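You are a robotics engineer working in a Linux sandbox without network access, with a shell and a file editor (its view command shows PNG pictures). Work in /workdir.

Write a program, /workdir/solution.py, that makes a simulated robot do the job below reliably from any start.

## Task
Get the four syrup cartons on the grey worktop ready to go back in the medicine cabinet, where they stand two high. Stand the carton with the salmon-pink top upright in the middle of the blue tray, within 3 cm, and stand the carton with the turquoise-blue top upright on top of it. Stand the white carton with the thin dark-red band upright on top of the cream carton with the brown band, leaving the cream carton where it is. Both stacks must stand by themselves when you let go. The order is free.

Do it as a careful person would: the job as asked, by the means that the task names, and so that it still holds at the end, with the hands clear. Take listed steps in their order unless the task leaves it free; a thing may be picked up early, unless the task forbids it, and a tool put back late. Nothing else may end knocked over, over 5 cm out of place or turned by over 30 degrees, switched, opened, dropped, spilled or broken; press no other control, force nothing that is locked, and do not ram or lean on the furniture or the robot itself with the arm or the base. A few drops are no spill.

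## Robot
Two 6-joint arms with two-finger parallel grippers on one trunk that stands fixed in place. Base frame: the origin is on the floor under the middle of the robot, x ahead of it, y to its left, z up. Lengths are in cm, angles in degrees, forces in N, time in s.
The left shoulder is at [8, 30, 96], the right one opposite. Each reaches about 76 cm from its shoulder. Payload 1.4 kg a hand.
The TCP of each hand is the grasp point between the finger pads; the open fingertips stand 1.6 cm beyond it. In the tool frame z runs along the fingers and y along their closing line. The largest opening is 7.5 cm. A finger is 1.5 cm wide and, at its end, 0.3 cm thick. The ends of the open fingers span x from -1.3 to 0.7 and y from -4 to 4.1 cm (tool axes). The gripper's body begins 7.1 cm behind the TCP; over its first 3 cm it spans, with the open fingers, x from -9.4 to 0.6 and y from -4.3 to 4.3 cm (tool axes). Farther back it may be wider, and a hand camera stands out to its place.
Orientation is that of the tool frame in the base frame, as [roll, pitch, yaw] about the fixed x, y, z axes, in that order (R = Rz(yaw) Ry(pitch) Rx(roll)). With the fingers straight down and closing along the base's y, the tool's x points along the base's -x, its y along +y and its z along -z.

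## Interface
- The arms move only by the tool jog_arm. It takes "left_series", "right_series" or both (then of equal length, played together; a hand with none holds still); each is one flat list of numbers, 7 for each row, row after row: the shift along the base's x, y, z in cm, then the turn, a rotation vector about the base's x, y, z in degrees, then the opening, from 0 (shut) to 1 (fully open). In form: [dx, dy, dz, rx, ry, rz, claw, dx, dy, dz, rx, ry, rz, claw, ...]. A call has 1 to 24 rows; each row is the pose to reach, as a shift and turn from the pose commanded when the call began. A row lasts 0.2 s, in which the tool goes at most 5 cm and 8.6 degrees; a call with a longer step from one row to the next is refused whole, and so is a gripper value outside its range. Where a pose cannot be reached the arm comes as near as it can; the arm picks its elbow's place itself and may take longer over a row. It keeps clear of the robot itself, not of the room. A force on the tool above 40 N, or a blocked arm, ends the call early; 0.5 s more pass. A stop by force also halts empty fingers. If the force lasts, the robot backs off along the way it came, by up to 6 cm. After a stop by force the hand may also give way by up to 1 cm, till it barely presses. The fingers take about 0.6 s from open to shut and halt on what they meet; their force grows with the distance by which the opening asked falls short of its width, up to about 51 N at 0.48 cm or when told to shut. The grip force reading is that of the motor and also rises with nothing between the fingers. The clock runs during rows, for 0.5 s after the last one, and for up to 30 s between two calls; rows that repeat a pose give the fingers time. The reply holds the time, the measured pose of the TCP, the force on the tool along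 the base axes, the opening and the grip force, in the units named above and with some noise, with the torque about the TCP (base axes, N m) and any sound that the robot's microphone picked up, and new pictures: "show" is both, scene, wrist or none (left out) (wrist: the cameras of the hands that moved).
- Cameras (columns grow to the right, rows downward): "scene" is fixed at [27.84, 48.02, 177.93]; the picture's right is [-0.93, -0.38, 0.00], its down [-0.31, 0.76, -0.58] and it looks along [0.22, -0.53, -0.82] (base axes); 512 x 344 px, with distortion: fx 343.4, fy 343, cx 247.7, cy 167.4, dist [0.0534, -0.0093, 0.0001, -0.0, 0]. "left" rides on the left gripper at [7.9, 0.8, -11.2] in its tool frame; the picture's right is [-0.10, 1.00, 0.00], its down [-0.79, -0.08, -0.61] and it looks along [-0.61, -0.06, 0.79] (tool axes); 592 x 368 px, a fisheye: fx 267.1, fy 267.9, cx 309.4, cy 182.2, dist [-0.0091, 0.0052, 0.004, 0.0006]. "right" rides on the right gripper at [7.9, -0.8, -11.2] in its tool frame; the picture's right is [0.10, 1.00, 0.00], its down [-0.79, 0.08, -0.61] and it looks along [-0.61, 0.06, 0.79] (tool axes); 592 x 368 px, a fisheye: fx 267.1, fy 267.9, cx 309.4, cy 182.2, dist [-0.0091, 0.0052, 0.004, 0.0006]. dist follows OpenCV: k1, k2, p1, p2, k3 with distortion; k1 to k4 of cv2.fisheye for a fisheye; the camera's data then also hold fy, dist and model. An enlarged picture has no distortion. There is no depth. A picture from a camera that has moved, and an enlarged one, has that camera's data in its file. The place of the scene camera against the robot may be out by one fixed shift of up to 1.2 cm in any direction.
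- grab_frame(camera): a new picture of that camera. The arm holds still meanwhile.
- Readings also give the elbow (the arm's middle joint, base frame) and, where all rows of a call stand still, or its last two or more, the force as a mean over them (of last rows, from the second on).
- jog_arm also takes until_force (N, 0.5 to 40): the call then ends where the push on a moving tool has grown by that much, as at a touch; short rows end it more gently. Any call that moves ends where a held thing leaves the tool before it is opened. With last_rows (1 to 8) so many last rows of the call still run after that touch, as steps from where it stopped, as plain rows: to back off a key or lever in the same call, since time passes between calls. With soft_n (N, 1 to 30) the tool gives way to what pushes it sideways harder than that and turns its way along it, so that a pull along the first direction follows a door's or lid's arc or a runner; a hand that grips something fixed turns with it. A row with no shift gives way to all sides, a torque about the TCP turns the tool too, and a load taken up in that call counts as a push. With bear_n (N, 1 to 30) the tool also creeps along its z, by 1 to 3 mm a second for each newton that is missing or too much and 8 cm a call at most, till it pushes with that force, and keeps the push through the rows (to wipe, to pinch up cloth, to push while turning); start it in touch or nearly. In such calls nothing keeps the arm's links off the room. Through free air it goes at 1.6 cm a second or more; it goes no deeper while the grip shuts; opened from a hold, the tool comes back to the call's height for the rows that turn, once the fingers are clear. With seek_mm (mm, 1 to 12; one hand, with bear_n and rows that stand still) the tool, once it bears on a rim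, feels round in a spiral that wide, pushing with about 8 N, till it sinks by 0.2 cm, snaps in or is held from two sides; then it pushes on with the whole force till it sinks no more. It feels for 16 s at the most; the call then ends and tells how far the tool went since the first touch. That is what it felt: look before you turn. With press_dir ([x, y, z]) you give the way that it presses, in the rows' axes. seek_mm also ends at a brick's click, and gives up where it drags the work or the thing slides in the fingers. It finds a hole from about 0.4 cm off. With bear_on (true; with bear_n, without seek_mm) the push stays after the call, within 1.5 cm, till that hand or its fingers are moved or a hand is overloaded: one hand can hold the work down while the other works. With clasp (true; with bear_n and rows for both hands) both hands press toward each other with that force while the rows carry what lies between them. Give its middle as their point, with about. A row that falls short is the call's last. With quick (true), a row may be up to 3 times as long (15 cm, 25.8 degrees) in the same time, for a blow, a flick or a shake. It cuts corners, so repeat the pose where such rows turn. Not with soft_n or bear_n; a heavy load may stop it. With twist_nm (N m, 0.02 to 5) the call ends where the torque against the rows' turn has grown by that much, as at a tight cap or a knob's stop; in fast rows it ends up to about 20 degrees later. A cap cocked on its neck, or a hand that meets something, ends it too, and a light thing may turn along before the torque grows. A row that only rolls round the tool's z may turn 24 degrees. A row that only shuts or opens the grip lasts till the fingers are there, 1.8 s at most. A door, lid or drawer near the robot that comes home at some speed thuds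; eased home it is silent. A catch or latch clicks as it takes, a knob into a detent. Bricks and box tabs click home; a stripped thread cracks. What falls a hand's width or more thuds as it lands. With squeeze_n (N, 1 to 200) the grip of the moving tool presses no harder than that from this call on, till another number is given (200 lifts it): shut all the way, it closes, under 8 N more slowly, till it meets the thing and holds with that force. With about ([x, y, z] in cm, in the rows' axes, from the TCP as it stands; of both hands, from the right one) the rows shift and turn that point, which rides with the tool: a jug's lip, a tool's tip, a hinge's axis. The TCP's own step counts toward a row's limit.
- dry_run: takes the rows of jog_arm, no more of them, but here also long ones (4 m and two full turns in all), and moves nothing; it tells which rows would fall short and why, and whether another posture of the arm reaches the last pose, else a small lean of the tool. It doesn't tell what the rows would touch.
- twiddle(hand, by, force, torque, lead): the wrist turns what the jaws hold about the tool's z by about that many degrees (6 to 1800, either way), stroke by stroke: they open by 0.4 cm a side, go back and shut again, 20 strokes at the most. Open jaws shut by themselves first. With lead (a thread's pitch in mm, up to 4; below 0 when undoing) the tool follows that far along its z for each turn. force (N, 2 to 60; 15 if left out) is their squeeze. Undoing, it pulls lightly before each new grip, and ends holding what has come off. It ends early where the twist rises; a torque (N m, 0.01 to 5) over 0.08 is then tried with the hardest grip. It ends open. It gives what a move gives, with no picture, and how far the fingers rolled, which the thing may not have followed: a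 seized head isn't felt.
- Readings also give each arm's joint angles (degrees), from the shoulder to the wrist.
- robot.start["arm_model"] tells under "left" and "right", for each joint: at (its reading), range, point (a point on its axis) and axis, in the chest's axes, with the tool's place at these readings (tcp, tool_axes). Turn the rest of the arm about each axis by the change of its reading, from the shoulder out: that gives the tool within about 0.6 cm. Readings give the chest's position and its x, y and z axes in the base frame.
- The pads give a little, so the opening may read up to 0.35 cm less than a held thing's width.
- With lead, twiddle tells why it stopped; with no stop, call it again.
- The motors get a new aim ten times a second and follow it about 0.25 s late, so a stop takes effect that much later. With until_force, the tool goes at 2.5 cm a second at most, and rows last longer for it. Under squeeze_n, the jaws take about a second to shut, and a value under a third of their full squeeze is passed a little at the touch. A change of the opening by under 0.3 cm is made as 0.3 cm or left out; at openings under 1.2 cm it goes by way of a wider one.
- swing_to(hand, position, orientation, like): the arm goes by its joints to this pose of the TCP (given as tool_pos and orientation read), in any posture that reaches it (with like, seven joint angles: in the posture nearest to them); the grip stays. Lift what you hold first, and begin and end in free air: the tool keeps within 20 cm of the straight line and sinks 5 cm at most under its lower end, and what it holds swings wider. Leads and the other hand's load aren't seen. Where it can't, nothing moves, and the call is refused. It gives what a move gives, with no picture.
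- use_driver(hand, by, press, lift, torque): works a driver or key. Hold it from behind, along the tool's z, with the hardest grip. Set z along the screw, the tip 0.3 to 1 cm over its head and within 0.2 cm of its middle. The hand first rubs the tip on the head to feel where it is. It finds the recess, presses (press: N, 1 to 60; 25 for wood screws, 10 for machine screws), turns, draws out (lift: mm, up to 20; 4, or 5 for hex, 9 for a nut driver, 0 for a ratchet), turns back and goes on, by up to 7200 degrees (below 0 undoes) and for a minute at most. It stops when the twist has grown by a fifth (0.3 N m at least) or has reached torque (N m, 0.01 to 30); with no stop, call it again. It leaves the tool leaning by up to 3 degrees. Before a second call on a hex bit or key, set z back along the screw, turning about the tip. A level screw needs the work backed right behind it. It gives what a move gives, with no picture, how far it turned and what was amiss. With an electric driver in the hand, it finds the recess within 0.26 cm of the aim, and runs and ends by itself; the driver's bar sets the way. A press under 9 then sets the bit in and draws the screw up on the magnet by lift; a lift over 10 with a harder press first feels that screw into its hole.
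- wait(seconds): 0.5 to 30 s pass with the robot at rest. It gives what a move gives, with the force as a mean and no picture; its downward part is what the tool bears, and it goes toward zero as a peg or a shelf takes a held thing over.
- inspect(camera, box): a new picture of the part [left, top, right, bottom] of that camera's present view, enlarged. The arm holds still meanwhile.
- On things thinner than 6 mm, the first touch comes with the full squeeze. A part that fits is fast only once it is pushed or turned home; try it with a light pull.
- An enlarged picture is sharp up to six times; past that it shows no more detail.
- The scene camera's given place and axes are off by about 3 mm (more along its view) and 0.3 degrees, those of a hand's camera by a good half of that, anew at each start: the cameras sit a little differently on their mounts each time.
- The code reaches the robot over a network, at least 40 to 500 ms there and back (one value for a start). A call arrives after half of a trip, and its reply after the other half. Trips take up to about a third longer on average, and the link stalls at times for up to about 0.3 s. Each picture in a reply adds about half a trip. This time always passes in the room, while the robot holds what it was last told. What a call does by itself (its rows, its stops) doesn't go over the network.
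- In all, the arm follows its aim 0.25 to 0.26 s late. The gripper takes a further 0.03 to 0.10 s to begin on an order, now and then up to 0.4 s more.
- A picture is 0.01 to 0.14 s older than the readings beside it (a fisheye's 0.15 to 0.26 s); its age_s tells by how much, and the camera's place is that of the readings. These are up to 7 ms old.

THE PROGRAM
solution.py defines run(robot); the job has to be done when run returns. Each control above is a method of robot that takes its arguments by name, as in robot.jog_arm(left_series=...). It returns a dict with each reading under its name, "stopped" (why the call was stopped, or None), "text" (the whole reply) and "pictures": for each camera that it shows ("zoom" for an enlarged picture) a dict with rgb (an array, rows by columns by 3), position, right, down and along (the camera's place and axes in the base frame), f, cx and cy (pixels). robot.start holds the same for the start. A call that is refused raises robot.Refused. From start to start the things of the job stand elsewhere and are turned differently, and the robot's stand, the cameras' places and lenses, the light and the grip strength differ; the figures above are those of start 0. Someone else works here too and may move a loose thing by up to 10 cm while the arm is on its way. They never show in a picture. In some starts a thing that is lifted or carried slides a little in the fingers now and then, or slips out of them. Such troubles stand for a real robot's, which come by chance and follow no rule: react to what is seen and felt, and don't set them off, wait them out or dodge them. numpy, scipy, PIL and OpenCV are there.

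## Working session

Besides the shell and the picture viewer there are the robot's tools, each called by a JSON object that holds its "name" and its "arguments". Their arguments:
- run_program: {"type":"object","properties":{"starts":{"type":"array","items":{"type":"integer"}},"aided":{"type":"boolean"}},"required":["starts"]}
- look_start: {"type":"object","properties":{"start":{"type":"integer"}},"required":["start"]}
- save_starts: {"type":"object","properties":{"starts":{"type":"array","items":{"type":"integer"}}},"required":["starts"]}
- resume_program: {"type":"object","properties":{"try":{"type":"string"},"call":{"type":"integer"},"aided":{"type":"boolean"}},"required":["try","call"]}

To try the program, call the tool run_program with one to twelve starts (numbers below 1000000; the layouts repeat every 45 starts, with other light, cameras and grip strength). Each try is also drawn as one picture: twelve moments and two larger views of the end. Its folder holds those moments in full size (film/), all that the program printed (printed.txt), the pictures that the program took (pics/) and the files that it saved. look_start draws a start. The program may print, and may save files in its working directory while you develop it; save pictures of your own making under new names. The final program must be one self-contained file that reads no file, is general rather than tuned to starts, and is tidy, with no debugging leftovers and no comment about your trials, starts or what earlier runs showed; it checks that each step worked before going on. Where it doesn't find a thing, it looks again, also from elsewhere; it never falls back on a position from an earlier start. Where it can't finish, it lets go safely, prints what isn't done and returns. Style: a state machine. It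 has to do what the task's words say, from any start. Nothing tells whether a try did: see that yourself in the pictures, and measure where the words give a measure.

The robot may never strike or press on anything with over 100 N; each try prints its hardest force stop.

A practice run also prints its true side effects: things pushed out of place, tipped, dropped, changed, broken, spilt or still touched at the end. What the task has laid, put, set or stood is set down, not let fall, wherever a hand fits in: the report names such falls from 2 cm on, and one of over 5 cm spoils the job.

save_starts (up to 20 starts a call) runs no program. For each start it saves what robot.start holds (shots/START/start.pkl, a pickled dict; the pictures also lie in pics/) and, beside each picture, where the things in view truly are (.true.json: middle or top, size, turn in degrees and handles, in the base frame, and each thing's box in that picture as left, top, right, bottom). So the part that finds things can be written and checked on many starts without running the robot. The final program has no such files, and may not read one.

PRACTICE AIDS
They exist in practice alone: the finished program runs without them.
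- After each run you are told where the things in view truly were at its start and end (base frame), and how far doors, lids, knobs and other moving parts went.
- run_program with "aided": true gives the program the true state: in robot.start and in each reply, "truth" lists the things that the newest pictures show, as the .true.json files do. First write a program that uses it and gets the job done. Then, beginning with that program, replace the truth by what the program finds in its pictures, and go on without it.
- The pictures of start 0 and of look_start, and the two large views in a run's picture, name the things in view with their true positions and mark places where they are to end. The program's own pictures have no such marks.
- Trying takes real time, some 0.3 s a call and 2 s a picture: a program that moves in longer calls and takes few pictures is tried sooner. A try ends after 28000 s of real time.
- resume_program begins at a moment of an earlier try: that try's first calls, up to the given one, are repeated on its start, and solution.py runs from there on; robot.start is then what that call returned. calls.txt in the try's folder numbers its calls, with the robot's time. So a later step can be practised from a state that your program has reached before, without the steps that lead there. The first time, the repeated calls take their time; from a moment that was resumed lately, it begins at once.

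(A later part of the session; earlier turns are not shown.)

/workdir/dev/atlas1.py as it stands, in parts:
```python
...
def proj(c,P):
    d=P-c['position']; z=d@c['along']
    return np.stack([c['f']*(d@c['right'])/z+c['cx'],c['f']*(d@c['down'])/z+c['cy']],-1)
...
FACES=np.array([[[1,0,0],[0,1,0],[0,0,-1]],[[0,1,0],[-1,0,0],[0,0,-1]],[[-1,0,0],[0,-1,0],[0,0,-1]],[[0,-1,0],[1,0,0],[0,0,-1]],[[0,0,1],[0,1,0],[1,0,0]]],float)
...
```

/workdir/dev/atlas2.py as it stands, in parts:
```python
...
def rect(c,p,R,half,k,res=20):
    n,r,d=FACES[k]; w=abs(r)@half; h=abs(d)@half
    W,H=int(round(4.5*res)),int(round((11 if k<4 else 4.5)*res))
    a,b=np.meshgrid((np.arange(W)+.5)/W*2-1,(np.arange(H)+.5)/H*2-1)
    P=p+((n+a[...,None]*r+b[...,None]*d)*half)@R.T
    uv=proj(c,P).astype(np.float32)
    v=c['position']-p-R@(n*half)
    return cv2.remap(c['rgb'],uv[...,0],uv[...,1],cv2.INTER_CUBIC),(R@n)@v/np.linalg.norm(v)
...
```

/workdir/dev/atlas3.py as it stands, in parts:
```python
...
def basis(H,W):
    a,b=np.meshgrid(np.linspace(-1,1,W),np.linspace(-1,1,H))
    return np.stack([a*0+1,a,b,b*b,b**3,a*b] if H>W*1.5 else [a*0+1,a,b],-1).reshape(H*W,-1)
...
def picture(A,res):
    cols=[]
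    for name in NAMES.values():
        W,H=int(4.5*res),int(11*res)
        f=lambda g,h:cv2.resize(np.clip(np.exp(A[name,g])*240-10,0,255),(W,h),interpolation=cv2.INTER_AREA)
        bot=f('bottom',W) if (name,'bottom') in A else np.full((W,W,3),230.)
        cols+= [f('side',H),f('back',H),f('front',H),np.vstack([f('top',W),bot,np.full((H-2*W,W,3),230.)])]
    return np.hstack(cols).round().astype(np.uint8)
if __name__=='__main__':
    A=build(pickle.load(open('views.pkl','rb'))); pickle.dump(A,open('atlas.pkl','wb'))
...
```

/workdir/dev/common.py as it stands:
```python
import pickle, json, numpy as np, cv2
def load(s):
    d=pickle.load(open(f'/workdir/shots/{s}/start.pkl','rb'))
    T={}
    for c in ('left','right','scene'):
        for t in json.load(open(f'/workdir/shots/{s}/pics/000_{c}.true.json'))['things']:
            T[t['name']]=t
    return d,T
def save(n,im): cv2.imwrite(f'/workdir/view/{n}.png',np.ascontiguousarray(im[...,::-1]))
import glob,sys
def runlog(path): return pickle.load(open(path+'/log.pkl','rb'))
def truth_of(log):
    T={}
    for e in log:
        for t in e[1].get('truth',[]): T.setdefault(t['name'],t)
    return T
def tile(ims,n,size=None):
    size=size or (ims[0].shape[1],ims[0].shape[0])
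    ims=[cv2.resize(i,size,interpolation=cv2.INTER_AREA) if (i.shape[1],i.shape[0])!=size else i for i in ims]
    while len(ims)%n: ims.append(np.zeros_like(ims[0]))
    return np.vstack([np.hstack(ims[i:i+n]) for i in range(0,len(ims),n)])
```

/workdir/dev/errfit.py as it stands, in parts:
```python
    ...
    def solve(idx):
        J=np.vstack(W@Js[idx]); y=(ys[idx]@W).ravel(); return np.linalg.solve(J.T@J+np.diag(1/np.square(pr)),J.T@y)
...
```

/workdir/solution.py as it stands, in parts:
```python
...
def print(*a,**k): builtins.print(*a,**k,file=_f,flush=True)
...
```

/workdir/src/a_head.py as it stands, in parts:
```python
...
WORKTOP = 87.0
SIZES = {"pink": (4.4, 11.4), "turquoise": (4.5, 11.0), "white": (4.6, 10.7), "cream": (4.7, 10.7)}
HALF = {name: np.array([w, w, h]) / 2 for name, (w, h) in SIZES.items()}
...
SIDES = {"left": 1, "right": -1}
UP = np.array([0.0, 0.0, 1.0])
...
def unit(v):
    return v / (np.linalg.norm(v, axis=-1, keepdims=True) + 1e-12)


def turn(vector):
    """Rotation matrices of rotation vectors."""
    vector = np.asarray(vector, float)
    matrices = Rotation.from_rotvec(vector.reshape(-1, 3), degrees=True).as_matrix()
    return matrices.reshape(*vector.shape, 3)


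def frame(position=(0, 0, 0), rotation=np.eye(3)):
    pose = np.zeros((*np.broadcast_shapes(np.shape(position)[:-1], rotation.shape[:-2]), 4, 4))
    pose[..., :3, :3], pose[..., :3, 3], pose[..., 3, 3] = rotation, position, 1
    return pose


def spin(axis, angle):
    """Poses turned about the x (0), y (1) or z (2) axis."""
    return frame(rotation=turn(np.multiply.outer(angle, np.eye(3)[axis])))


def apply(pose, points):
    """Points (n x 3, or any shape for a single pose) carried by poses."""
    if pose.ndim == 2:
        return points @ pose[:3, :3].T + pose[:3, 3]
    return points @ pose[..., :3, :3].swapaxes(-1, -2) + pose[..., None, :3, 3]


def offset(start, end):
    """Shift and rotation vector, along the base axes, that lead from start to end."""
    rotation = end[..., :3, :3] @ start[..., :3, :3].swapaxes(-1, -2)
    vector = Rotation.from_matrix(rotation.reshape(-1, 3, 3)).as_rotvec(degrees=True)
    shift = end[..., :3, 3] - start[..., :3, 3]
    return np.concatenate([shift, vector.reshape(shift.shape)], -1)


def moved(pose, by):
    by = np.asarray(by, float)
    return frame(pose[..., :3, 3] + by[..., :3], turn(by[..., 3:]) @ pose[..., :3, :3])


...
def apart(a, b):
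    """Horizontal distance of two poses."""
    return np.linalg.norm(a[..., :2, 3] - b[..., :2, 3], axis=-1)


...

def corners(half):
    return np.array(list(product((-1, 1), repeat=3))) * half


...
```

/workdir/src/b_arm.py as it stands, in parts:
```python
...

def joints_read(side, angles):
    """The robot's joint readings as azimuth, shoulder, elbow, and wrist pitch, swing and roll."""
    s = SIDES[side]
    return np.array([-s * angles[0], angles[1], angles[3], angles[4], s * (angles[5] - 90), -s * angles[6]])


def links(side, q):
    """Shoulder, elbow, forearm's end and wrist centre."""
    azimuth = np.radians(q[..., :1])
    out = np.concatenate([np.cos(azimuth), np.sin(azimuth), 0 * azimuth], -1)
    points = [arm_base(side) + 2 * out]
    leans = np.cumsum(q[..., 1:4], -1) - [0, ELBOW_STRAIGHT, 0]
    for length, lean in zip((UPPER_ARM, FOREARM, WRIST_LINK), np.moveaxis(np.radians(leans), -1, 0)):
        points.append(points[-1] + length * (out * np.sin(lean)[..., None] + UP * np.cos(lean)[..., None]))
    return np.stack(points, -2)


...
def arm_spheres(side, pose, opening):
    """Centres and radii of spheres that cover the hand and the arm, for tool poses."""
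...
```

View /workdir/view/a.png

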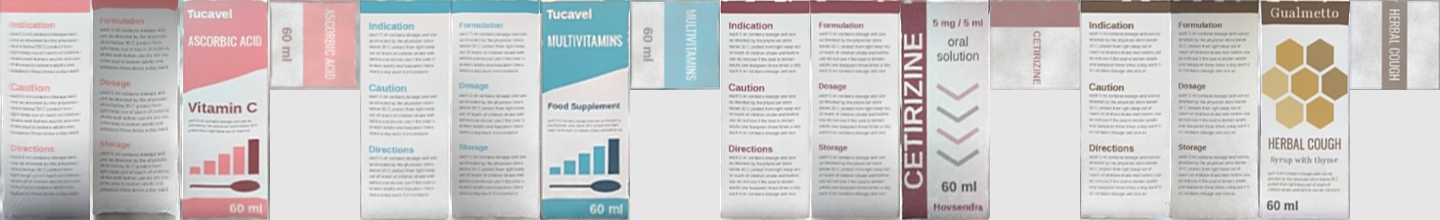

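View /workdir/view/b.png

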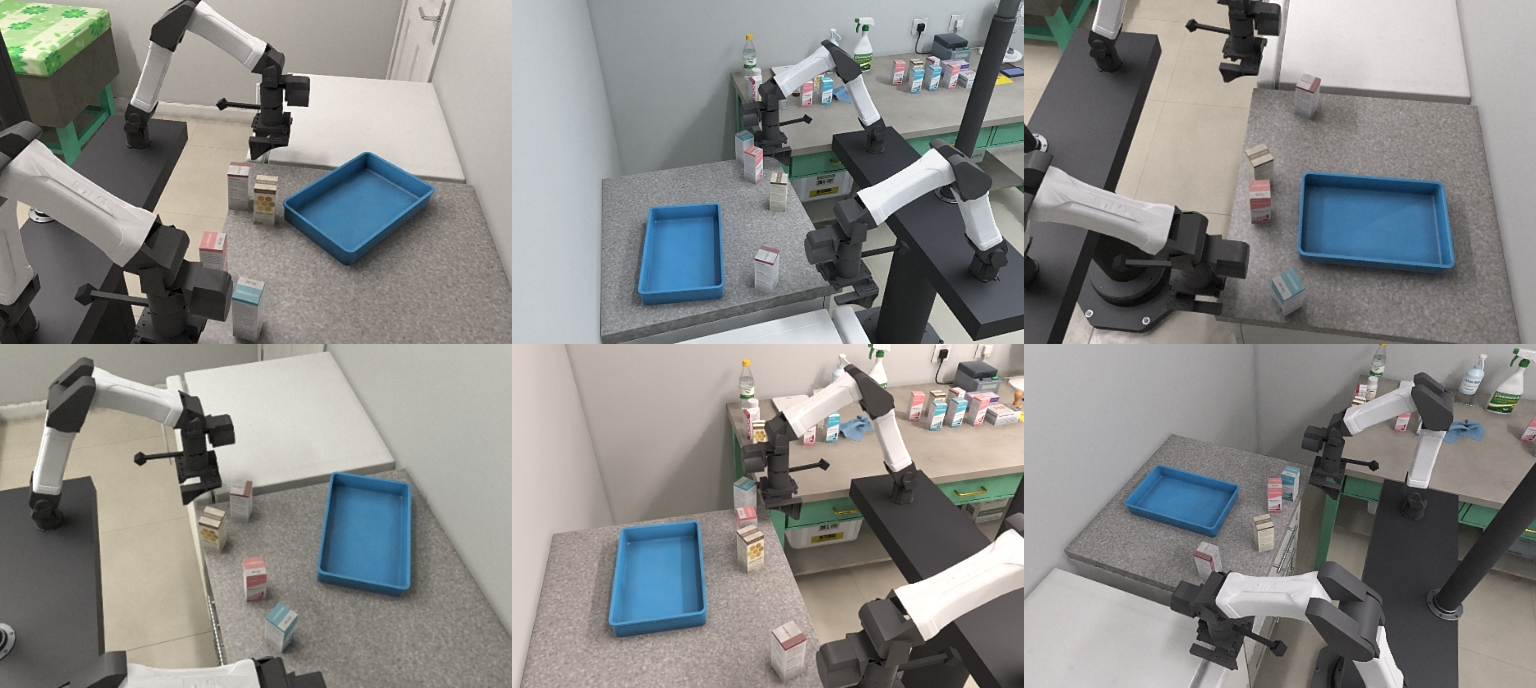

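```bash
cd /workdir && cat > src/c_vision.py <<'EOF'


# ---------------------------------------------------------------- vision

TEXELS = 8
FIELD = np.array([[27.0, -58.0], [96.0, 36.0]])
PRINT_SHEET = """
@@ATLAS@@
"""


def opponent(rgb):
    """Log brightness and two log colour contrasts: a change of light only adds to them."""
    return np.log(rgb.astype(np.float32) + 10) @ np.float32([[0.33, 1, -0.5], [0.34, -1, -0.5], [0.33, 0, 1]])


def blur(image, sigma):
    return cv2.GaussianBlur(image, (0, 0), sigma, borderType=cv2.BORDER_CONSTANT)


class View:
    """A picture with its camera's pose and a mask of the pixels that nothing hides."""

    def __init__(self, camera, picture):
        axes = np.column_stack([picture["right"], picture["down"], picture["along"]])
        self.camera, self.picture = camera, picture
        self.pose = self.given = frame(picture["position"], Rotation.from_matrix(axes).as_matrix())
        self.image = opponent(picture["rgb"])
        self.smoothed = {0: self.image}
        self.cover([], [])

    @property
    def eye(self):
        return self.pose[:3, 3]

    def distance(self, points):
        return np.linalg.norm(points - self.eye, axis=-1)

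    def pixels(self, points):
        lens = self.picture
        local = (points - self.eye).astype(np.float32) @ self.pose[:3, :3].astype(np.float32)
        radius = np.hypot(local[..., 0], local[..., 1]) + 1e-6
        if lens.get("model") == "fisheye":
            ray, terms = np.minimum(np.arctan2(radius, local[..., 2]), 1.5), lens["dist"][3::-1]
        else:
            ray, terms = np.minimum(radius / np.maximum(local[..., 2], 1e-3), 2), lens.get("dist", [0, 0])[1::-1]
        scale = ray * np.polyval(np.float32([*terms, 1]), ray * ray) / radius
        focal, centre = np.float32([[lens["f"], lens.get("fy", lens["f"])], [lens["cx"], lens["cy"]]])
        return local[..., :2] * scale[..., None] * focal + centre

    def cover(self, spheres, boxes, depth=np.inf):
        """Mask the picture's rim and the spheres and boxes that are nearer than depth."""
        height, width = self.image.shape[:2]
        self.free = np.pad(np.ones((height - 4, width - 4), np.uint8), 2)
        if self.picture.get("model") == "fisheye":
            rows, columns = np.ogrid[:height, :width]
            self.free &= np.hypot(columns - self.picture["cx"], rows - self.picture["cy"]) < 1.08 * self.picture["f"]
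        for centres, radii in spheres:
            ahead = (centres - self.eye) @ self.pose[:3, 2]
            near = (self.distance(centres) < depth) & (ahead > radii + 3)
            sizes = radii * self.picture["f"] / self.distance(centres)
            for spot, size in zip(self.pixels(centres)[near], sizes[near]):
                cv2.circle(self.free, spot.astype(int).tolist(), int(size) + 1, 0, -1)
        for pose, half in boxes:
            outline = apply(pose, lattice(half))
            if self.distance(pose[:3, 3]) < depth and ((outline - self.eye) @ self.pose[:3, 2]).min() > 1:
                cv2.fillConvexPoly(self.free, cv2.convexHull(self.pixels(outline).astype(np.int32)), 0)

    def sample(self, points, spacing):
        """Colours at a 2-D array of points, smoothed to suit their spacing, and which of them show."""
        spots = self.pixels(points)
        step = spacing * self.picture["f"] / self.distance(points[::3, ::3].mean((0, 1)))
        level = int(round(2 * np.log2(max(step, 1))))
        if level not in self.smoothed:
            self.smoothed[level] = cv2.GaussianBlur(self.image, (0, 0), 0.4 * 2 ** (level / 2))
        colours = cv2.remap(self.smoothed[level], spots, None, cv2.INTER_LINEAR)
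        return colours, cv2.remap(self.free, spots, None, cv2.INTER_NEAREST) > 0


class Face:
    """One printed face of a carton: points on it, in the carton's frame, and their colours."""

    def __init__(self, half, normal, down, rgb):
        self.normal, self.down = np.array(normal, float), np.array(down, float)
        self.right = np.cross(self.normal, self.down)
        self.centre = self.normal * half
        self.size = 2 * np.abs([self.right, self.down]) @ half
        self.pitch = self.size / rgb.shape[1::-1]
        across, along = np.meshgrid(*(np.arange(n) - (n - 1) / 2 for n in rgb.shape[1::-1]))
        points = self.centre + np.stack([across, along], -1) * self.pitch @ [self.right, self.down]
        self.points, self.colours = points[1:-1, 1:-1], opponent(rgb)[1:-1, 1:-1]

    def dots(self, spacing):
        shape = np.rint(self.size / spacing).astype(int).tolist()
        return [cv2.resize(a, shape, interpolation=cv2.INTER_AREA).reshape(-1, 3) for a in (self.points, self.colours)]

    def facing(self, pose, eye):
        return (unit(eye - pose[..., :3, 3] - pose[..., :3, :3] @ self.centre) * (pose[..., :3, :3] @ self.normal)).sum(-1)


def read_prints():
    """Each carton's faces, from a sheet that holds its side, back, front and top."""
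    sheet = cv2.imdecode(np.frombuffer(base64.b64decode(PRINT_SHEET), np.uint8), cv2.IMREAD_COLOR)[..., ::-1]
    prints = {}
    for name, strip in zip(SIZES, np.split(sheet, len(SIZES), axis=1)):
        side, back, front, top = np.split(strip, 4, axis=1)
        walls = (((1, 0, 0), side), ((0, 1, 0), back), ((-1, 0, 0), side), ((0, -1, 0), front))
        prints[name] = [Face(HALF[name], normal, -UP, rgb) for normal, rgb in walls]
        prints[name].append(Face(HALF[name], UP, (1, 0, 0), top[:top.shape[1]]))
    return prints


PRINTS = read_prints()


def likeness(view, name, poses, spacing):
    """How well each pose explains the picture, at most 1, and the area (cm2) that it would show."""
    score, area = np.zeros((2, len(poses)))
    for face in PRINTS[name]:
        facing = face.facing(poses, view.eye)
        points, colours = face.dots(spacing)
        shown = np.flatnonzero(facing > 0.2)
        for first in range(0, len(shown), 4000):
            part = shown[first:first + 4000]
            seen, free = view.sample(apply(poses[part], points), spacing)
            share = np.float32(free / (free.sum(1, keepdims=True) + 1e-6))[:, None]
            a, b = seen - share @ seen, colours - share @ colours
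            aa, bb, ab = ((share @ (x * y)).sum((1, 2)) for x, y in ((a, a), (b, b), (a, b)))
            weight = facing[part] * free.mean(1) * face.size.prod()
            score[part] += weight * 2 * ab / (aa + bb + 2e-3)
            area[part] += weight
    return score / (area + 6), area


def sift(view, name, poses, spread, keep, rng):
    """The best few of many candidate poses, improved by random steps (spread: their covariance)."""
    for spacing, count, shrink in ((1.1, 150, 1.0), (0.7, 60, 0.4)):
        poses = poses[np.argsort(-likeness(view, name, poses, spacing)[0])[:count]]
        steps = rng.multivariate_normal(np.zeros(6), spread * shrink ** 2, (12, len(poses)))
        poses = np.concatenate([poses, moved(poses, steps).reshape(-1, 4, 4)])
    poses, best = poses[np.argsort(-likeness(view, name, poses, 0.5)[0])], []
    while len(poses) and len(best) < keep:
        best.append(poses[0])
        poses = poses[np.linalg.norm(offset(poses[0], poses) * [1, 1, 1, 0.06, 0.06, 0.06], axis=1) > 2]
    return best


@dataclass
class Fit:
    """A measured pose with its information matrix, the matched share and the matched area."""
    pose: np.ndarray
    information: np.ndarray
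    slope: np.ndarray
    quality: float
    area: float


def compare(view, name, pose, scale):
    """Hold a carton's print against the picture, in details of about the given size."""
    fit, total = Fit(pose, np.zeros((6, 6)), np.zeros(6), 0, 0), 1e-6
    fine, wide = scale * TEXELS, 2.5 * scale * TEXELS + 2
    for face in PRINTS[name]:
        facing = face.facing(pose, view.eye)
        if facing < 0.2:
            continue
        points = apply(pose, face.points)
        seen, free = view.sample(points, 1 / TEXELS)
        if free.mean() < 0.08:
            continue
        mask = np.dstack([np.float32(free)] * 3)
        fine_mask, wide_mask = blur(mask, fine) + 1e-4, blur(mask, wide) + 1e-4
        a, b = (blur(x * mask, fine) / fine_mask - blur(x * mask, wide) / wide_mask for x in (seen, face.colours))
        products = np.dstack([(x * y).sum(2) for x, y in ((a, a), (b, b), (a, b))])
        aa, bb, ab = np.moveaxis(blur(products * mask, wide) / wide_mask, 2, 0)
        gain = np.sqrt((aa + 1e-5) / (bb + 1e-5))
        match = ab / np.sqrt((aa + 2e-5) * (bb + 2e-5)) * np.minimum(1, np.minimum(4 * gain, 2.5 / gain))
        match = np.clip(match, 0, 1) ** 2
        worth = free * bb / (bb + 3e-4) * face.pitch.prod() * facing
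        weight = worth * match / (1.08 - match) / (bb + 3e-4) / (12 * scale ** 2)
        down, right, normal = np.array([face.down, face.right, face.normal]) @ pose[:3, :3].T
        rise = (np.gradient(b, face.pitch[1], axis=0)[..., None] * down
                + np.gradient(b, face.pitch[0], axis=1)[..., None] * right)
        rays = points - view.eye
        rise -= rise @ (rays / (rays @ normal)[..., None])[..., None] * normal
        levers = np.radians(points - pose[:3, 3])[:, :, None]
        jacobian = np.concatenate([rise, np.cross(levers, rise)], -1).reshape(-1, 6)
        weighted = jacobian.T * np.repeat(weight.ravel(), 3)
        fit.information += weighted @ jacobian
        fit.slope += weighted @ (b - a / gain[..., None]).ravel()
        fit.area += (worth * match).sum()
        total += worth.sum()
    fit.quality = fit.area / total
    return fit


def refine(view, name, pose, expected, spread):
    """Fit a carton's pose from coarse to fine, drawn toward the expected one."""
    prior = np.linalg.inv(spread)
    for scale in (0.45, 0.25, 0.13):
        for _ in range(5):
            fit = compare(view, name, pose, scale)
            step = np.linalg.solve(fit.information + prior, fit.slope - prior @ offset(expected, pose))
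            size = np.abs(step * [1, 1, 1, 0.08, 0.08, 0.08]).max() / scale
            pose = moved(pose, step / max(1, size / 1.5))
            if size < 0.08:
                break
    return fit


def tray_outline():
    """Points round the tray's rim and foot, whose corners are rounded."""
    angles = np.radians(np.arange(7.5, 360, 15))
    way = np.stack([np.cos(angles), np.sin(angles), 0 * angles], 1)
    return np.concatenate([np.sign(way) * (HALF["tray"] - 1.5 - inset) + 1.5 * way + UP * height
                           for inset, height in ((0, 2.5), (0.5, -2.5))])


def fit_tray(view, expected=None):
    """Fit the tray to the widths of the blue patch; what is hidden can only make them smaller."""
    blue = (view.image[..., 2] > 0.35) & (view.image[..., 1] < -0.45) & (view.free > 0)
    blue = cv2.morphologyEx(np.uint8(blue), cv2.MORPH_OPEN, np.ones((3, 3)))
    spots = field(1.0) + UP * (WORKTOP + HALF["tray"][2])
    _, patches = cv2.connectedComponents(cv2.dilate(blue, np.ones((5, 5))))
    labels = cv2.remap(np.float32(patches * blue), view.pixels(spots[None]), None, cv2.INTER_NEAREST)[0].astype(int)
    areas = np.bincount(labels, labels > 0)
    if areas.max() < 150:
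        return None
    angles = np.radians(np.arange(0, 360, 5))
    ways = np.array([np.cos(angles), np.sin(angles)])
    widths = (np.argwhere(np.isin(patches * blue, np.flatnonzero(areas > 60)))[:, ::-1] @ ways).max(0) + 0.3
    centre, outline = spots[labels == areas.argmax()].mean(0), tray_outline()

    def placed(x):
        return frame([x[0], x[1], centre[2]]) @ spin(2, x[2])

    def misfit(x):
        error = (view.pixels(apply(placed(x), outline)) @ ways).max(0) - widths
        return error * view.distance(centre) / view.picture["f"]

    guesses = [[*centre[:2], yaw] for yaw in (0, 45, 90, 135)]
    if expected is not None:
        guesses.append([*expected[:2, 3], offset(np.eye(4), expected)[5]])
    best = min((least_squares(misfit, guess, loss="cauchy", f_scale=0.25, x_scale=[1, 1, 4], diff_step=1e-3)
                for guess in guesses), key=lambda result: result.cost)
    information = np.zeros((6, 6))
    information[np.ix_([0, 1, 5], [0, 1, 5])] = 2 * best.jac.T @ best.jac
    return Fit(placed(best.x), information, np.zeros(6), np.mean(np.abs(best.fun) < 0.4), areas.max())


def field(step):
    """A grid of points over the part of the room where the worktop may be, at height zero."""
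    x, y = np.meshgrid(*(np.arange(low, high, step) for low, high in FIELD.T))
    return np.stack([x.ravel(), y.ravel(), np.zeros(x.size)], 1)
EOF
python - <<'EOF'
import re
s=open('/workdir/src/a_head.py').read()
s=s.replace('''def corners(half):
    return np.array(list(product((-1, 1), repeat=3))) * half
''','''def lattice(half):
    """A box's corners and the middles of its edges and faces."""
    return np.array(list(product((-1, 0, 1), repeat=3))) * half
''')
open('/workdir/src/a_head.py','w').write(s)
s=open('/workdir/src/b_arm.py').read()
a=s.index('def joints_read'); b=s.index('def links')
s=s[:a]+s[b:]
open('/workdir/src/b_arm.py','w').write(s)
EOF
cat > dev/build.py <<'EOF'
import sys,glob,base64,textwrap,os
def source():
    s=''.join(open(f).read() for f in sorted(glob.glob('/workdir/src/[a-z]_*.py')))
    b=base64.b64encode(open('/workdir/dev/atlas.jpg','rb').read()).decode()
    return s.replace('@@ATLAS@@','\n'.join(textwrap.wrap(b,116)))
if __name__=='__main__':
    s=source(); open('/workdir/dev/sol.py','w').write(s)
    if len(sys.argv)>1:
        for f in sys.argv[1:]:
            if f!='final': s+='\n\n'+open('/workdir/dev/'+f).read()
        open('/workdir/solution.py','w').write(s)
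    print(s.count('\n'),'lines')
EOF
cd dev && python -c "
from atlas3 import *
A=pickle.load(open('atlas5.pkl','rb')); cv2.imwrite('atlas.jpg',picture(A,8)[...,::-1],[cv2.IMWRITE_JPEG_QUALITY,80,cv2.IMWRITE_JPEG_OPTIMIZE,1])
" && python build.py && cat > t_search.py <<'EOF'
import os; os.environ['OMP_NUM_THREADS']='1'
from common import *
from sol import *
import time
np.set_printoptions(precision=2,suppress=True,linewidth=170)
NAMES={'vitamin C syrup carton':'pink','multivitamin carton':'turquoise','allergy syrup carton':'white','cough syrup carton':'cream'}
def truth_world(T):
    W={NAMES[k]:frame(t['centre'],turn([0,0,t['yaw']])) for k,t in T.items() if k in NAMES}
    t=T['blue stock tray']; p=t.get('top',t.get('centre')); W['tray']=frame([p[0],p[1],89.5],turn([0,0,t['yaw']+(90 if t['size'][0]<t['size'][1] else 0)]))
    return W
def readpose(r,h): return frame(r[h+'_tool_pos'],Rotation.from_euler('xyz',r[h+'_orientation'],degrees=True).as_matrix())
if __name__=='__main__':
  rng=np.random.default_rng(0); errs=pickle.load(open('scene_err.pkl','rb'))
  for path in sorted(glob.glob('../runs/00[67]_*')):
    L=runlog(path); W=truth_world(truth_of(L))
    for tag,r,_ in L:
        if 'left_tool_pos' in r: last=r
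        if tag!='start' and 'scene' in r.get('pictures',{}): break
    v=View('scene',r['pictures']['scene']); v.cover([arm_spheres(h,readpose(last,h),7.5) for h in SIDES],[])
    x=errs[path]; v.pose=moved(v.given,-x[:6])
    t0=time.time(); f=fit_tray(v); e=offset(W['tray'],f.pose); print(path[-11:],'tray',e[:2],round((e[5]+90)%180-90,1),round(f.quality,2),f.area,round(time.time()-t0,2),end=' | ')
    for n in SIZES:
        t0=time.time(); P=frame(field(1.5)[:,None]+UP*(WORKTOP+HALF[n][2]),turn(np.outer(np.arange(0,360,22.5),UP))).reshape(-1,4,4)
        B=sift(v,n,P,np.diag([.5,.5,0,0,0,8.])**2,3,rng); s=likeness(v,n,np.array(B+[W[n]]),.5)[0]
        print(n[:2],[f'{apart(b,W[n]):.1f}/{offset(b,W[n])[5]:.0f}' for b in B[:1]],s,end=' ')
    print(round(time.time()-t0,2))
EOF
python t_search.py
```

```text
563 lines
/006_start1 tray [-0.14  0.52] 0.3 0.86 629.0 0.03 | pi ['0.5/4'] [0.65 0.54 0.51 0.63] tu ['0.2/0'] [0.63 0.43 0.37 0.59] wh ['23.3/-110'] [0.63 0.62 0.59 0.6 ] cr ['46.5/-25'] [0.49 0.49 0.48 0.43] 0.37
006_start11 tray [ 0.23 -0.12] -0.1 1.0 675.0 0.02 | pi ['0.1/3'] [0.69 0.55 0.53 0.65] tu ['0.5/23'] [0.48 0.45 0.43 0.5 ] wh ['0.1/-2'] [0.67 0.57 0.54 0.61] cr ['22.0/68'] [0.58 0.54 0.52 0.64] 0.34
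/006_start2 tray [ 0.43 -0.19] 0.1 0.92 638.0 0.03 | pi ['0.3/1'] [0.69 0.53 0.49 0.66] tu ['0.3/-4'] [0.67 0.51 0.48 0.6 ] wh ['20.3/59'] [0.66 0.65 0.64 0.62] cr ['60.2/54'] [0.54 0.5  0.5  0.48] 0.33
006_start24 tray [-0.03  0.21] 0.8 0.75 520.0 0.02 | pi ['56.8/-48'] [0.55 0.54 0.54 0.51] tu ['1.7/-178'] [0.42 0.37 0.37 0.45] wh ['0.2/-1'] [0.79 0.6  0.59 0.65] cr ['34.2/97'] [0.55 0.52 0.52 0.16] 0.29
006_start29 tray [ 0.2  -0.16] -0.3 1.0 778.0 0.03 | pi ['58.3/125'] [0.59 0.59 0.55 0.38] tu ['0.3/-4'] [0.61 0.59 0.54 0.6 ] wh ['0.1/-3'] [0.7  0.68 0.67 0.67] cr ['0.4/180'] [0.6  0.47 0.44 0.62] 0.34
/006_start3 tray [0.21 2.2 ] -0.0 0.56 604.0 0.04 | pi ['0.1/-1'] [0.76 0.56 0.55 0.74] tu ['0.1/1'] [0.66 0.48 0.45 0.66] wh ['39.7/84'] [0.55 0.55 0.53 0.55] cr ['22.4/173'] [0.48 0.45 0.44 0.72] 0.35
006_start38 tray [0.32 0.34] 1.4 0.83 613.0 0.03 | pi ['0.1/-0'] [0.7  0.65 0.64 0.69] tu ['0.1/5'] [0.69 0.45 0.42 0.7 ] wh ['22.9/109'] [0.66 0.57 0.56 0.54] cr ['24.7/-58'] [0.52 0.52 0.44 0.54] 0.31
006_start40 tray [ 0.21 -1.27] 1.4 0.65 619.0 0.03 | pi ['0.3/3'] [0.65 0.53 0.51 0.67] tu ['0.2/6'] [0.61 0.55 0.51 0.6 ] wh ['16.2/-81'] [0.61 0.61 0.6  0.55] cr ['51.8/-138'] [0.59 0.59 0.58 0.52] 0.36
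/006_start5 tray [0.05 0.07] 0.3 0.71 477.0 0.03 | pi ['47.1/-23'] [0.6  0.53 0.52 0.57] tu ['0.1/-2'] [0.5  0.43 0.38 0.53] wh ['53.2/53'] [0.63 0.62 0.62 0.49] cr ['47.2/-19'] [0.6  0.59 0.58 0.51] 0.29
/006_start6 tray [ 0.11 -0.28] 0.3 0.79 607.0 0.02 | pi ['0.3/-1'] [0.71 0.56 0.52 0.76] tu ['0.1/6'] [0.66 0.47 0.46 0.66] wh ['43.1/-180'] [0.61 0.6  0.6  0.6 ] cr ['48.4/40'] [0.59 0.59 0.59 0.72] 0.35
/006_start7 tray [0.18 0.27] -0.4 0.96 673.0 0.03 | pi ['55.2/70'] [0.56 0.55 0.54 0.71] tu ['0.1/1'] [0.65 0.42 0.41 0.65] wh ['65.4/-50'] [0.6  0.59 0.58 0.62] cr ['37.9/-175'] [0.52 0.52 0.5  0.54] 0.36
/006_start9 tray [0.43 0.38] -1.7 0.76 655.0 0.03 | pi ['45.7/-66'] [0.57 0.55 0.53 0.07] tu ['0.1/2'] [0.6  0.52 0.51 0.64] wh ['62.5/179'] [0.61 0.6  0.6  0.41] cr ['11.3/-120'] [0.48 0.47 0.44 0.59] 0.37Traceback (most recent call last):
  File "/workdir/dev/t_search.py", line 19, in <module>
    v=View('scene',r['pictures']['scene']); v.cover([arm_spheres(h,readpose(last,h),7.5) for h in SIDES],[])
                   ~~~~~~~~~~~~~^^^^^^^^^
KeyError: 'scene'
```

```bash
cd /workdir/dev && cat > t_rank.py <<'EOF'
from t_search import *
import sol
def cases():
    errs=pickle.load(open('scene_err.pkl','rb'))
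    for path in sorted(glob.glob('../runs/006_*')):
        L=runlog(path); W=truth_world(truth_of(L))
        for tag,r,_ in L:
            if 'left_tool_pos' in r: last=r
            if tag!='start' and 'scene' in r.get('pictures',{}): break
        v=View('scene',r['pictures']['scene']); sp=[arm_spheres(h,readpose(last,h),7.5) for h in SIDES]; v.cover(sp,[])
        v.pose=moved(v.given,-errs[path][:6]); yield path[-7:],v,W,sp
def like2(view,name,poses,spacing,cw=2.5,pen=1,fl=2e-3,a0=6,lin=0):
    score, area = np.zeros((2, len(poses))); wt=np.float32([1,cw,cw])
    for face in PRINTS[name]:
        facing = face.facing(poses, view.eye)
        points, colours = face.dots(spacing); colours=colours*wt
        shown = np.flatnonzero(facing > 0.2)
        for first in range(0, len(shown), 4000):
            part = shown[first:first + 4000]
            seen, free = view.sample(apply(poses[part], points), spacing); seen=seen*wt
            share = np.float32(free / (free.sum(1, keepdims=True) + 1e-6))[:, None]
            ma,mb=share@seen,share@colours
            a, b = seen - ma, colours - mb
            aa, bb, ab = ((share @ (x * y)).sum((1, 2)) for x, y in ((a, a), (b, b), (a, b)))
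            d=((ma-mb)[:,0]/wt)[:,1:]-view.grey[1:]
            weight = facing[part] * free.mean(1) * face.size.prod()
            score[part] += weight * (2 * ab+lin*fl) / (aa + bb + fl+pen*(d*d).sum(1))
            area[part] += weight
    return score / (area + a0), area
if __name__=='__main__':
  rng=np.random.default_rng(0); C=list(cases())
  for kw in (dict(cw=1,pen=0),dict(cw=2.5,pen=0),dict(cw=2.5,pen=3),dict(cw=4,pen=6),dict(cw=2.5,pen=3,a0=20),dict(cw=2.5,pen=3,a0=20,fl=1e-2,lin=1)):
    sol.likeness=lambda *a:like2(*a,**kw); R=[]; M=[]
    for p,v,W,sp in C:
        v.grey=np.median(v.image.reshape(-1,3),0)
        for n in SIZES:
            P=frame(field(1.5)[:,None]+UP*(WORKTOP+HALF[n][2]),turn(np.outer(np.arange(0,360,22.5),UP))).reshape(-1,4,4)
            B=np.array(sift(v,n,P,np.diag([.5,.5,0,0,0,8.])**2,8,rng)); d=apart(B,W[n]); k=np.flatnonzero(d<1.2); s=sol.likeness(v,n,B,.5)[0]
            R.append(k[0] if len(k) else 9)
            M.append(s[k[0]]-s[d>2].max(initial=0) if len(k) else -.3)
    print(kw,''.join(str(r)+(' ' if i%4==3 else '') for i,r in enumerate(R)),np.round(np.array(M).reshape(-1,4).mean(0),2))
EOF
python t_rank.py
```

```text
{'cw': 1, 'pen': 0} 0099 0009 0019 9909 9000 0099 0099 0099 9099 0059 9099 9099  [-0.04  0.1  -0.15 -0.26]
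{'cw': 2.5, 'pen': 0} 0009 0100 0000 0909 0100 0000 0000 0019 0000 0000 0009 9000  [0.21 0.13 0.11 0.01]
{'cw': 2.5, 'pen': 3} 0009 0000 0000 0009 0000 0000 0000 0019 0004 0009 0009 9000  [ 0.24  0.22  0.16 -0.07]
{'cw': 4, 'pen': 6} 0009 0000 0000 0009 0000 0000 0000 0009 0000 0000 0009 9000  [0.26 0.21 0.15 0.  ]
{'cw': 2.5, 'pen': 3, 'a0': 20} 0009 0000 0009 0009 0000 0000 0000 0019 0000 0000 0009 9000  [ 0.17  0.17  0.14 -0.06]
{'cw': 2.5, 'pen': 3, 'a0': 20, 'fl': 0.01, 'lin': 1} 0009 0000 0009 0009 1000 0000 0009 0009 0000 0009 0009 9009  [ 0.15  0.21  0.14 -0.16]
```

```bash
cd /workdir/dev && cat > t_tint.py <<'EOF'
from t_rank import *
rows=[];D={n:[] for n in SIZES}
for p,v,W,sp in cases():
    grey=np.median(v.image.reshape(-1,3),0); col=[]
    g2=np.median(v.sample(field(1)[None]+UP*87,1)[0][0],0)
    for n in SIZES:
        u,w=v.pixels(W[n][:3,3]).astype(int); im=np.pad(v.picture['rgb'],((30,30),(30,30),(0,0)))[w:w+60,u:u+60]; col.append(cv2.resize(im,None,fx=2.2,fy=2.2,interpolation=cv2.INTER_CUBIC))
        for i,f in enumerate(PRINTS[n]):
            if f.facing(W[n],v.eye)>.3:
                pts,c=f.dots(.7); s,ok=v.sample(apply(W[n],pts)[None],.7)
                if ok.mean()>.9: D[n].append(np.r_[i,(s[0]-c).mean(0)-g2+[5.4,0,0],(s[0]-c).mean(0)-grey+[5.4,0,0],(s[0]-c).mean(0)])
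    rows.append(np.vstack(col))
save('a',np.hstack(rows))
for n in SIZES:
    d=np.array(D[n]); print(n,np.median(d[:,1:],0),d[:,1:].std(0),'top',np.median(d[d[:,0]==4,1:4],0))
EOF
python t_tint.py
```

```text
pink [ 0.29  0.01  0.    0.12  0.02 -0.   -0.21  0.03 -0.02] [0.19 0.01 0.02 0.18 0.01 0.01 0.16 0.03 0.04] top [0.32 0.02 0.  ]
turquoise [ 0.22  0.    0.02  0.05  0.01  0.01 -0.23  0.02 -0.  ] [0.17 0.03 0.02 0.17 0.03 0.02 0.15 0.04 0.04] top [ 0.3  -0.01  0.02]
white [ 0.26 -0.01  0.01  0.14 -0.    0.01 -0.22  0.02 -0.01] [0.2  0.02 0.02 0.19 0.01 0.01 0.18 0.03 0.04] top [ 0.38 -0.    0.01]
cream [ 0.26  0.01 -0.05  0.05  0.02 -0.06 -0.22  0.02 -0.07] [0.21 0.03 0.02 0.21 0.03 0.02 0.19 0.04 0.04] top [ 0.32  0.01 -0.06]
```

View /workdir/view/a.png

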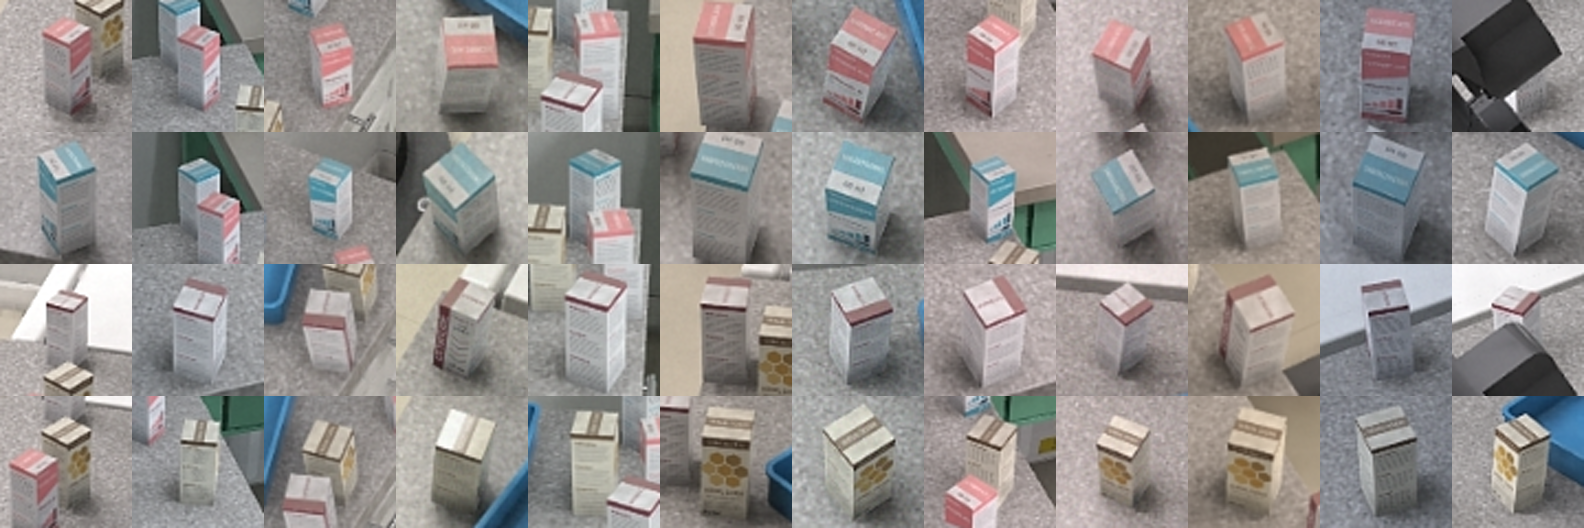

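```bash
cd /workdir/dev && cat atlas2.py && python -c "
from atlas3 import *
V=pickle.load(open('views5.pkl','rb'))
rows=[]
for n in NAMES.values():
    ims=[rect(*v[1:5],4,18)[0] for v in V if v[0]==n]
    rows.append(tile(ims+[np.zeros_like(ims[0])]*(18-len(ims)),18,(84,84)))
for n,k in (('white',3),('pink',1),('white',1)):
    ims=[rect(*v[1:5],k,18) for v in V if v[0]==n]; ims=[i for i,c in ims if c>.25]
    rows.append(tile(ims+[np.zeros_like(ims[0])]*(18-len(ims)),18,(84,200)))
save('a',np.vstack(rows))
"
```

```text
from atlas1 import *
V=pickle.load(open('views.pkl','rb'))
def rect(c,p,R,half,k,res=20):
    n,r,d=FACES[k]; w=abs(r)@half; h=abs(d)@half
    W,H=int(round(4.5*res)),int(round((11 if k<4 else 4.5)*res))
    a,b=np.meshgrid((np.arange(W)+.5)/W*2-1,(np.arange(H)+.5)/H*2-1)
    P=p+((n+a[...,None]*r+b[...,None]*d)*half)@R.T
    uv=proj(c,P).astype(np.float32)
    v=c['position']-p-R@(n*half)
    return cv2.remap(c['rgb'],uv[...,0],uv[...,1],cv2.INTER_CUBIC),(R@n)@v/np.linalg.norm(v)
if __name__=='__main__':
  rows=[]
  for name in NAMES.values():
    row=[]
    for k in range(5):
        f=sorted([rect(*v[1:5],k) for v in V if v[0]==name],key=lambda x:-x[1])[:3]
        for im,cs in f:
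            im=cv2.copyMakeBorder(im,0,222-im.shape[0],0,3,cv2.BORDER_CONSTANT); row.append(cv2.putText(im,'%.2f'%cs,(2,215),0,.4,(0,255,0)))
    rows.append(np.hstack(row))
  save('a',np.vstack(rows))
```

View /workdir/view/a.png

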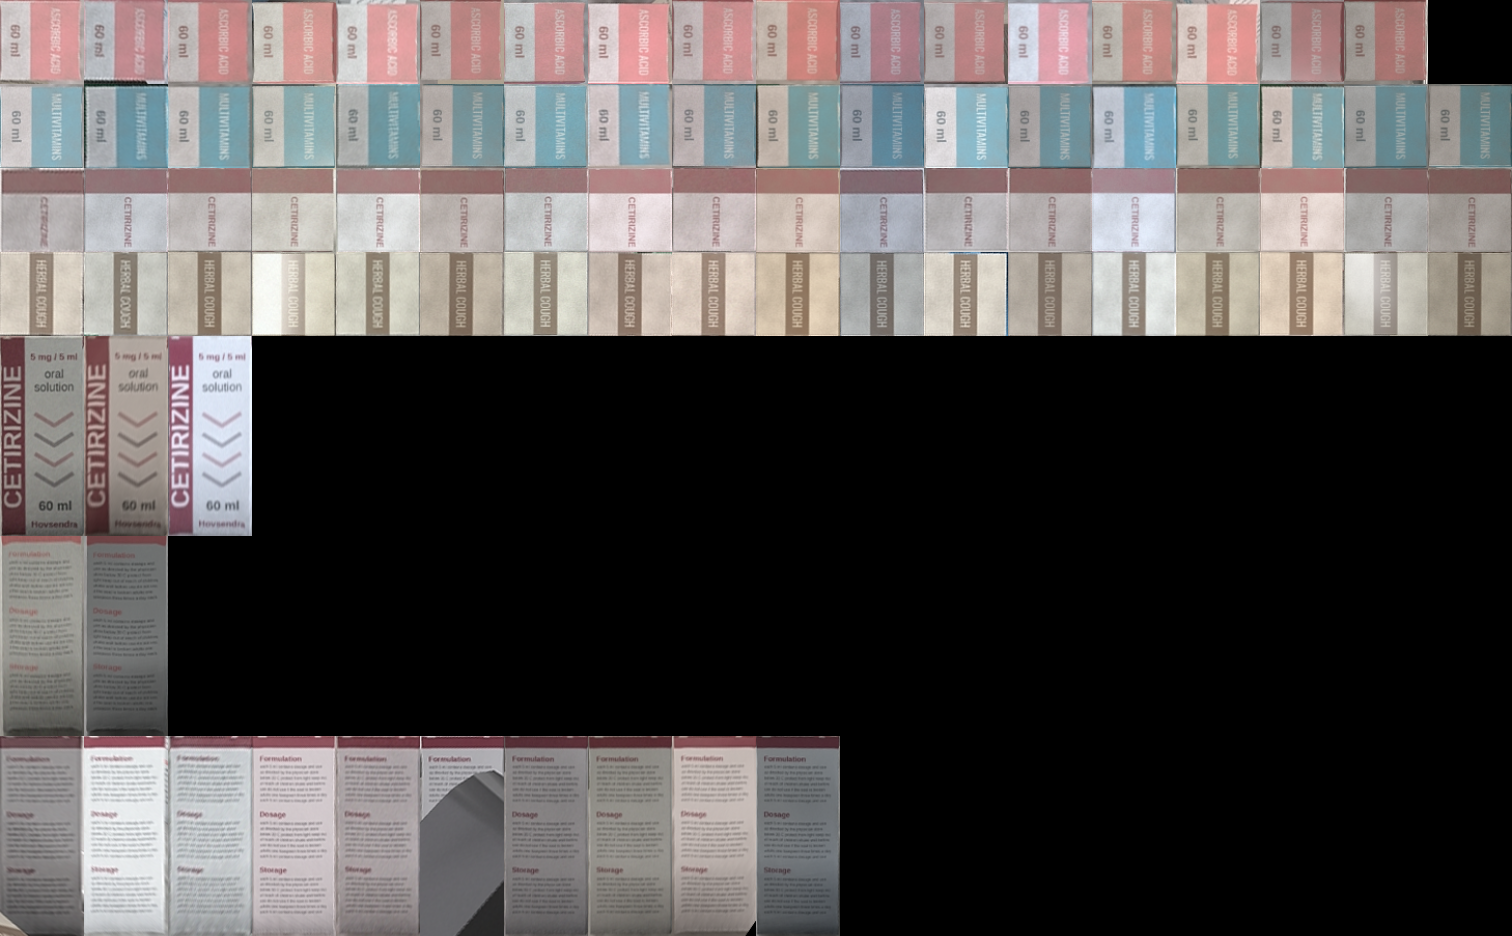

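```bash
cd /workdir/dev && cat > atlas6.py <<'EOF'
# atlas from registered views; light is fitted on the bare paper
from atlas1 import *
from atlas3 import basis,picture
RES=20
def wb(n): return np.log([1,1,1]) if n!='cream' else np.array([.0,-.012,-.085])
def average(F):
    """F: list of (log image, valid mask, weight)"""
    H,W=F[0][0].shape[:2]; B=basis(H,W)
    full=[f-np.median(f,(0,1)) for f,m,_ in F if m.mean()>.95]
    T=np.median(full,0).astype(np.float32)
    for it in range(4):
        g=cv2.GaussianBlur(T,(0,0),1.0); lum=g.mean(2)
        # paper: bright and neutral, after the smooth trend is taken off
        w=np.ones(H*W); Bp=B if H>W*1.5 else B[:,:1]; D=g.reshape(-1,3); top=np.percentile(lum,70); w=(lum>top).ravel()*1.
        for k in range(30):
            c=np.linalg.lstsq(Bp*w[:,None]**.5,D*w[:,None]**.5,rcond=None)[0]; r=D-Bp@c; chroma=np.abs(r-r.mean(1,keepdims=True)).max(1)
            w=np.where(r.mean(1)>0,1,.4/(1+(r.mean(1)/.04)**2)**2)/(1+(chroma/.04)**2)**2+1e-9
        T=(T-(Bp@c).reshape(T.shape)).astype(np.float32)
        Ts=cv2.GaussianBlur(T,(0,0),2); paper=np.exp(-(np.abs(Ts).max(2)/.25)**2).ravel()
        S=0;Wt=0
        for f,m,q in F:
            D=(cv2.GaussianBlur(f,(0,0),2)-Ts).reshape(-1,3); mm=cv2.erode(m.astype(np.uint8),np.ones((7,7))).ravel()>0
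            if (mm*paper).sum()<100: continue
            r=np.linalg.norm(D-np.median(D[mm&(paper>.3)] if (mm&(paper>.3)).any() else D[mm],0),axis=1); w=mm*(paper+.02)/(1+(r/.25)**2)**2
            for k in range(8):
                c=np.linalg.solve((B*w[:,None]).T@B+np.diag([0]+[2.]*(B.shape[1]-1)),(B*w[:,None]).T@D); r=np.linalg.norm(D-B@c,axis=1); w=mm*(paper+.02)/(1+(r/.15)**2)**2
            ok=m*cv2.erode((1/(1+(r/(.15+.3*np.abs(Ts).max(2).ravel()))**2)**2).reshape(H,W).astype(np.float32),np.ones((5,5)))
            ok=(ok*q*min(1,ok[m].mean()/.6)**4+1e-7*m)[...,None]; S=S+(f-(B@c).reshape(f.shape))*ok; Wt=Wt+ok
        T=(S/(Wt+1e-12)).astype(np.float32)
    return T
GROUPS=(('side',(0,2)),('back',(1,)),('front',(3,)),('top',(4,)))
def rect(c,p,R,half,k,res=20):
    n,r,d=FACES[k]; W,H=int(round(4.5*res)),int(round((11 if k<4 else 4.5)*res))
    a,b=np.meshgrid((np.arange(W)+.5)/W*2-1,(np.arange(H)+.5)/H*2-1)
    P=p+((n+a[...,None]*r+b[...,None]*d)*half)@R.T
    uv=proj(c,P).astype(np.float32); v=c['position']-p-R@(n*half)
    return cv2.remap(c['rgb'],uv[...,0],uv[...,1],cv2.INTER_CUBIC),(R@n)@v/np.linalg.norm(v)
if __name__=='__main__':
    V=pickle.load(open('views5.pkl','rb')); A={}
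    for name in NAMES.values():
        for g,ks in GROUPS:
            F=[]
            for v in V:
                for k in ks if v[0]==name else ():
                    im,cs=rect(*v[1:5],k)
                    if cs>.25 and im.mean()>45 and im.max(2).min()>0: F.append((np.log(im.astype(np.float32)+10),np.ones(im.shape[:2],bool),cs**2))
            A[name,g]=average(F)+wb(name).astype(np.float32)
    pickle.dump(A,open('atlas6.pkl','wb')); old=pickle.load(open('atlas5.pkl','rb'))
    save('a',np.vstack([picture(A,20),picture(old,20)])); print(old['white','top'][::10,45].round(2).T)
    cv2.imwrite('atlas.jpg',picture(A,8)[...,::-1],[cv2.IMWRITE_JPEG_QUALITY,80,cv2.IMWRITE_JPEG_OPTIMIZE,1])
EOF
OMP_NUM_THREADS=1 python atlas6.py
```

```text
[[-0.27 -0.29 -0.31 -0.04 -0.07 -0.13 -0.13 -0.2  -0.18]
 [-0.39 -0.53 -0.54 -0.08 -0.15 -0.2  -0.22 -0.3  -0.29]
 [-0.41 -0.53 -0.55 -0.08 -0.15 -0.2  -0.22 -0.29 -0.28]]
```

View /workdir/view/a.png

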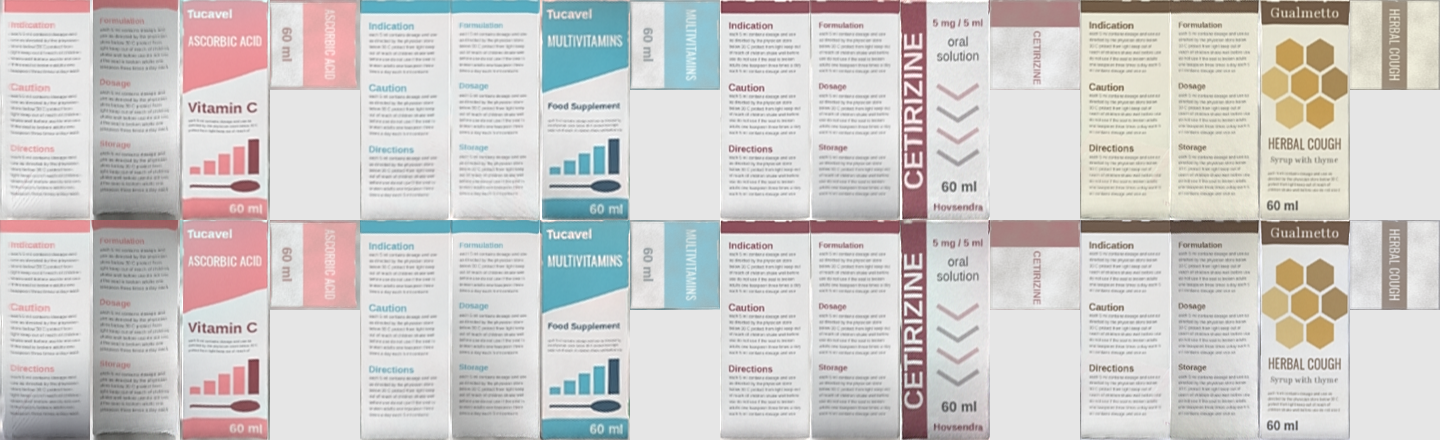

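```bash
cd /workdir/dev && python build.py && sed -i 's/^  for kw in .*/  for kw in (dict(cw=2.5,pen=0),dict(cw=2.5,pen=3),dict(cw=4,pen=6),dict(cw=4,pen=12),dict(cw=6,pen=20),dict(cw=4,pen=12,fl=1e-2)):/' t_rank.py && python t_rank.py
```

```text
563 lines
{'cw': 2.5, 'pen': 0} 0009 0100 0090 0009 0190 0000 0000 0019 3009 0020 0009 9000  [ 0.15  0.1   0.05 -0.03]
{'cw': 2.5, 'pen': 3} 0009 0000 0000 0009 0000 0000 0000 0099 0000 0000 0000 9000  [0.17 0.23 0.14 0.1 ]
{'cw': 4, 'pen': 6} 0000 0000 0000 0009 0000 0000 0000 0009 0100 0000 0000 9000  [0.29 0.17 0.18 0.15]
{'cw': 4, 'pen': 12} 0000 0000 0000 0009 0900 0000 0000 0009 0000 0000 0010 9000  [0.29 0.23 0.18 0.17]
{'cw': 6, 'pen': 20} 0002 0000 0000 0000 0100 0000 0000 0019 0000 0000 0010 9000  [0.28 0.24 0.16 0.19]
{'cw': 4, 'pen': 12, 'fl': 0.01} 0000 0000 0000 0009 0400 0000 0000 0009 0000 0000 0000 9000  [0.3  0.2  0.17 0.18]
```

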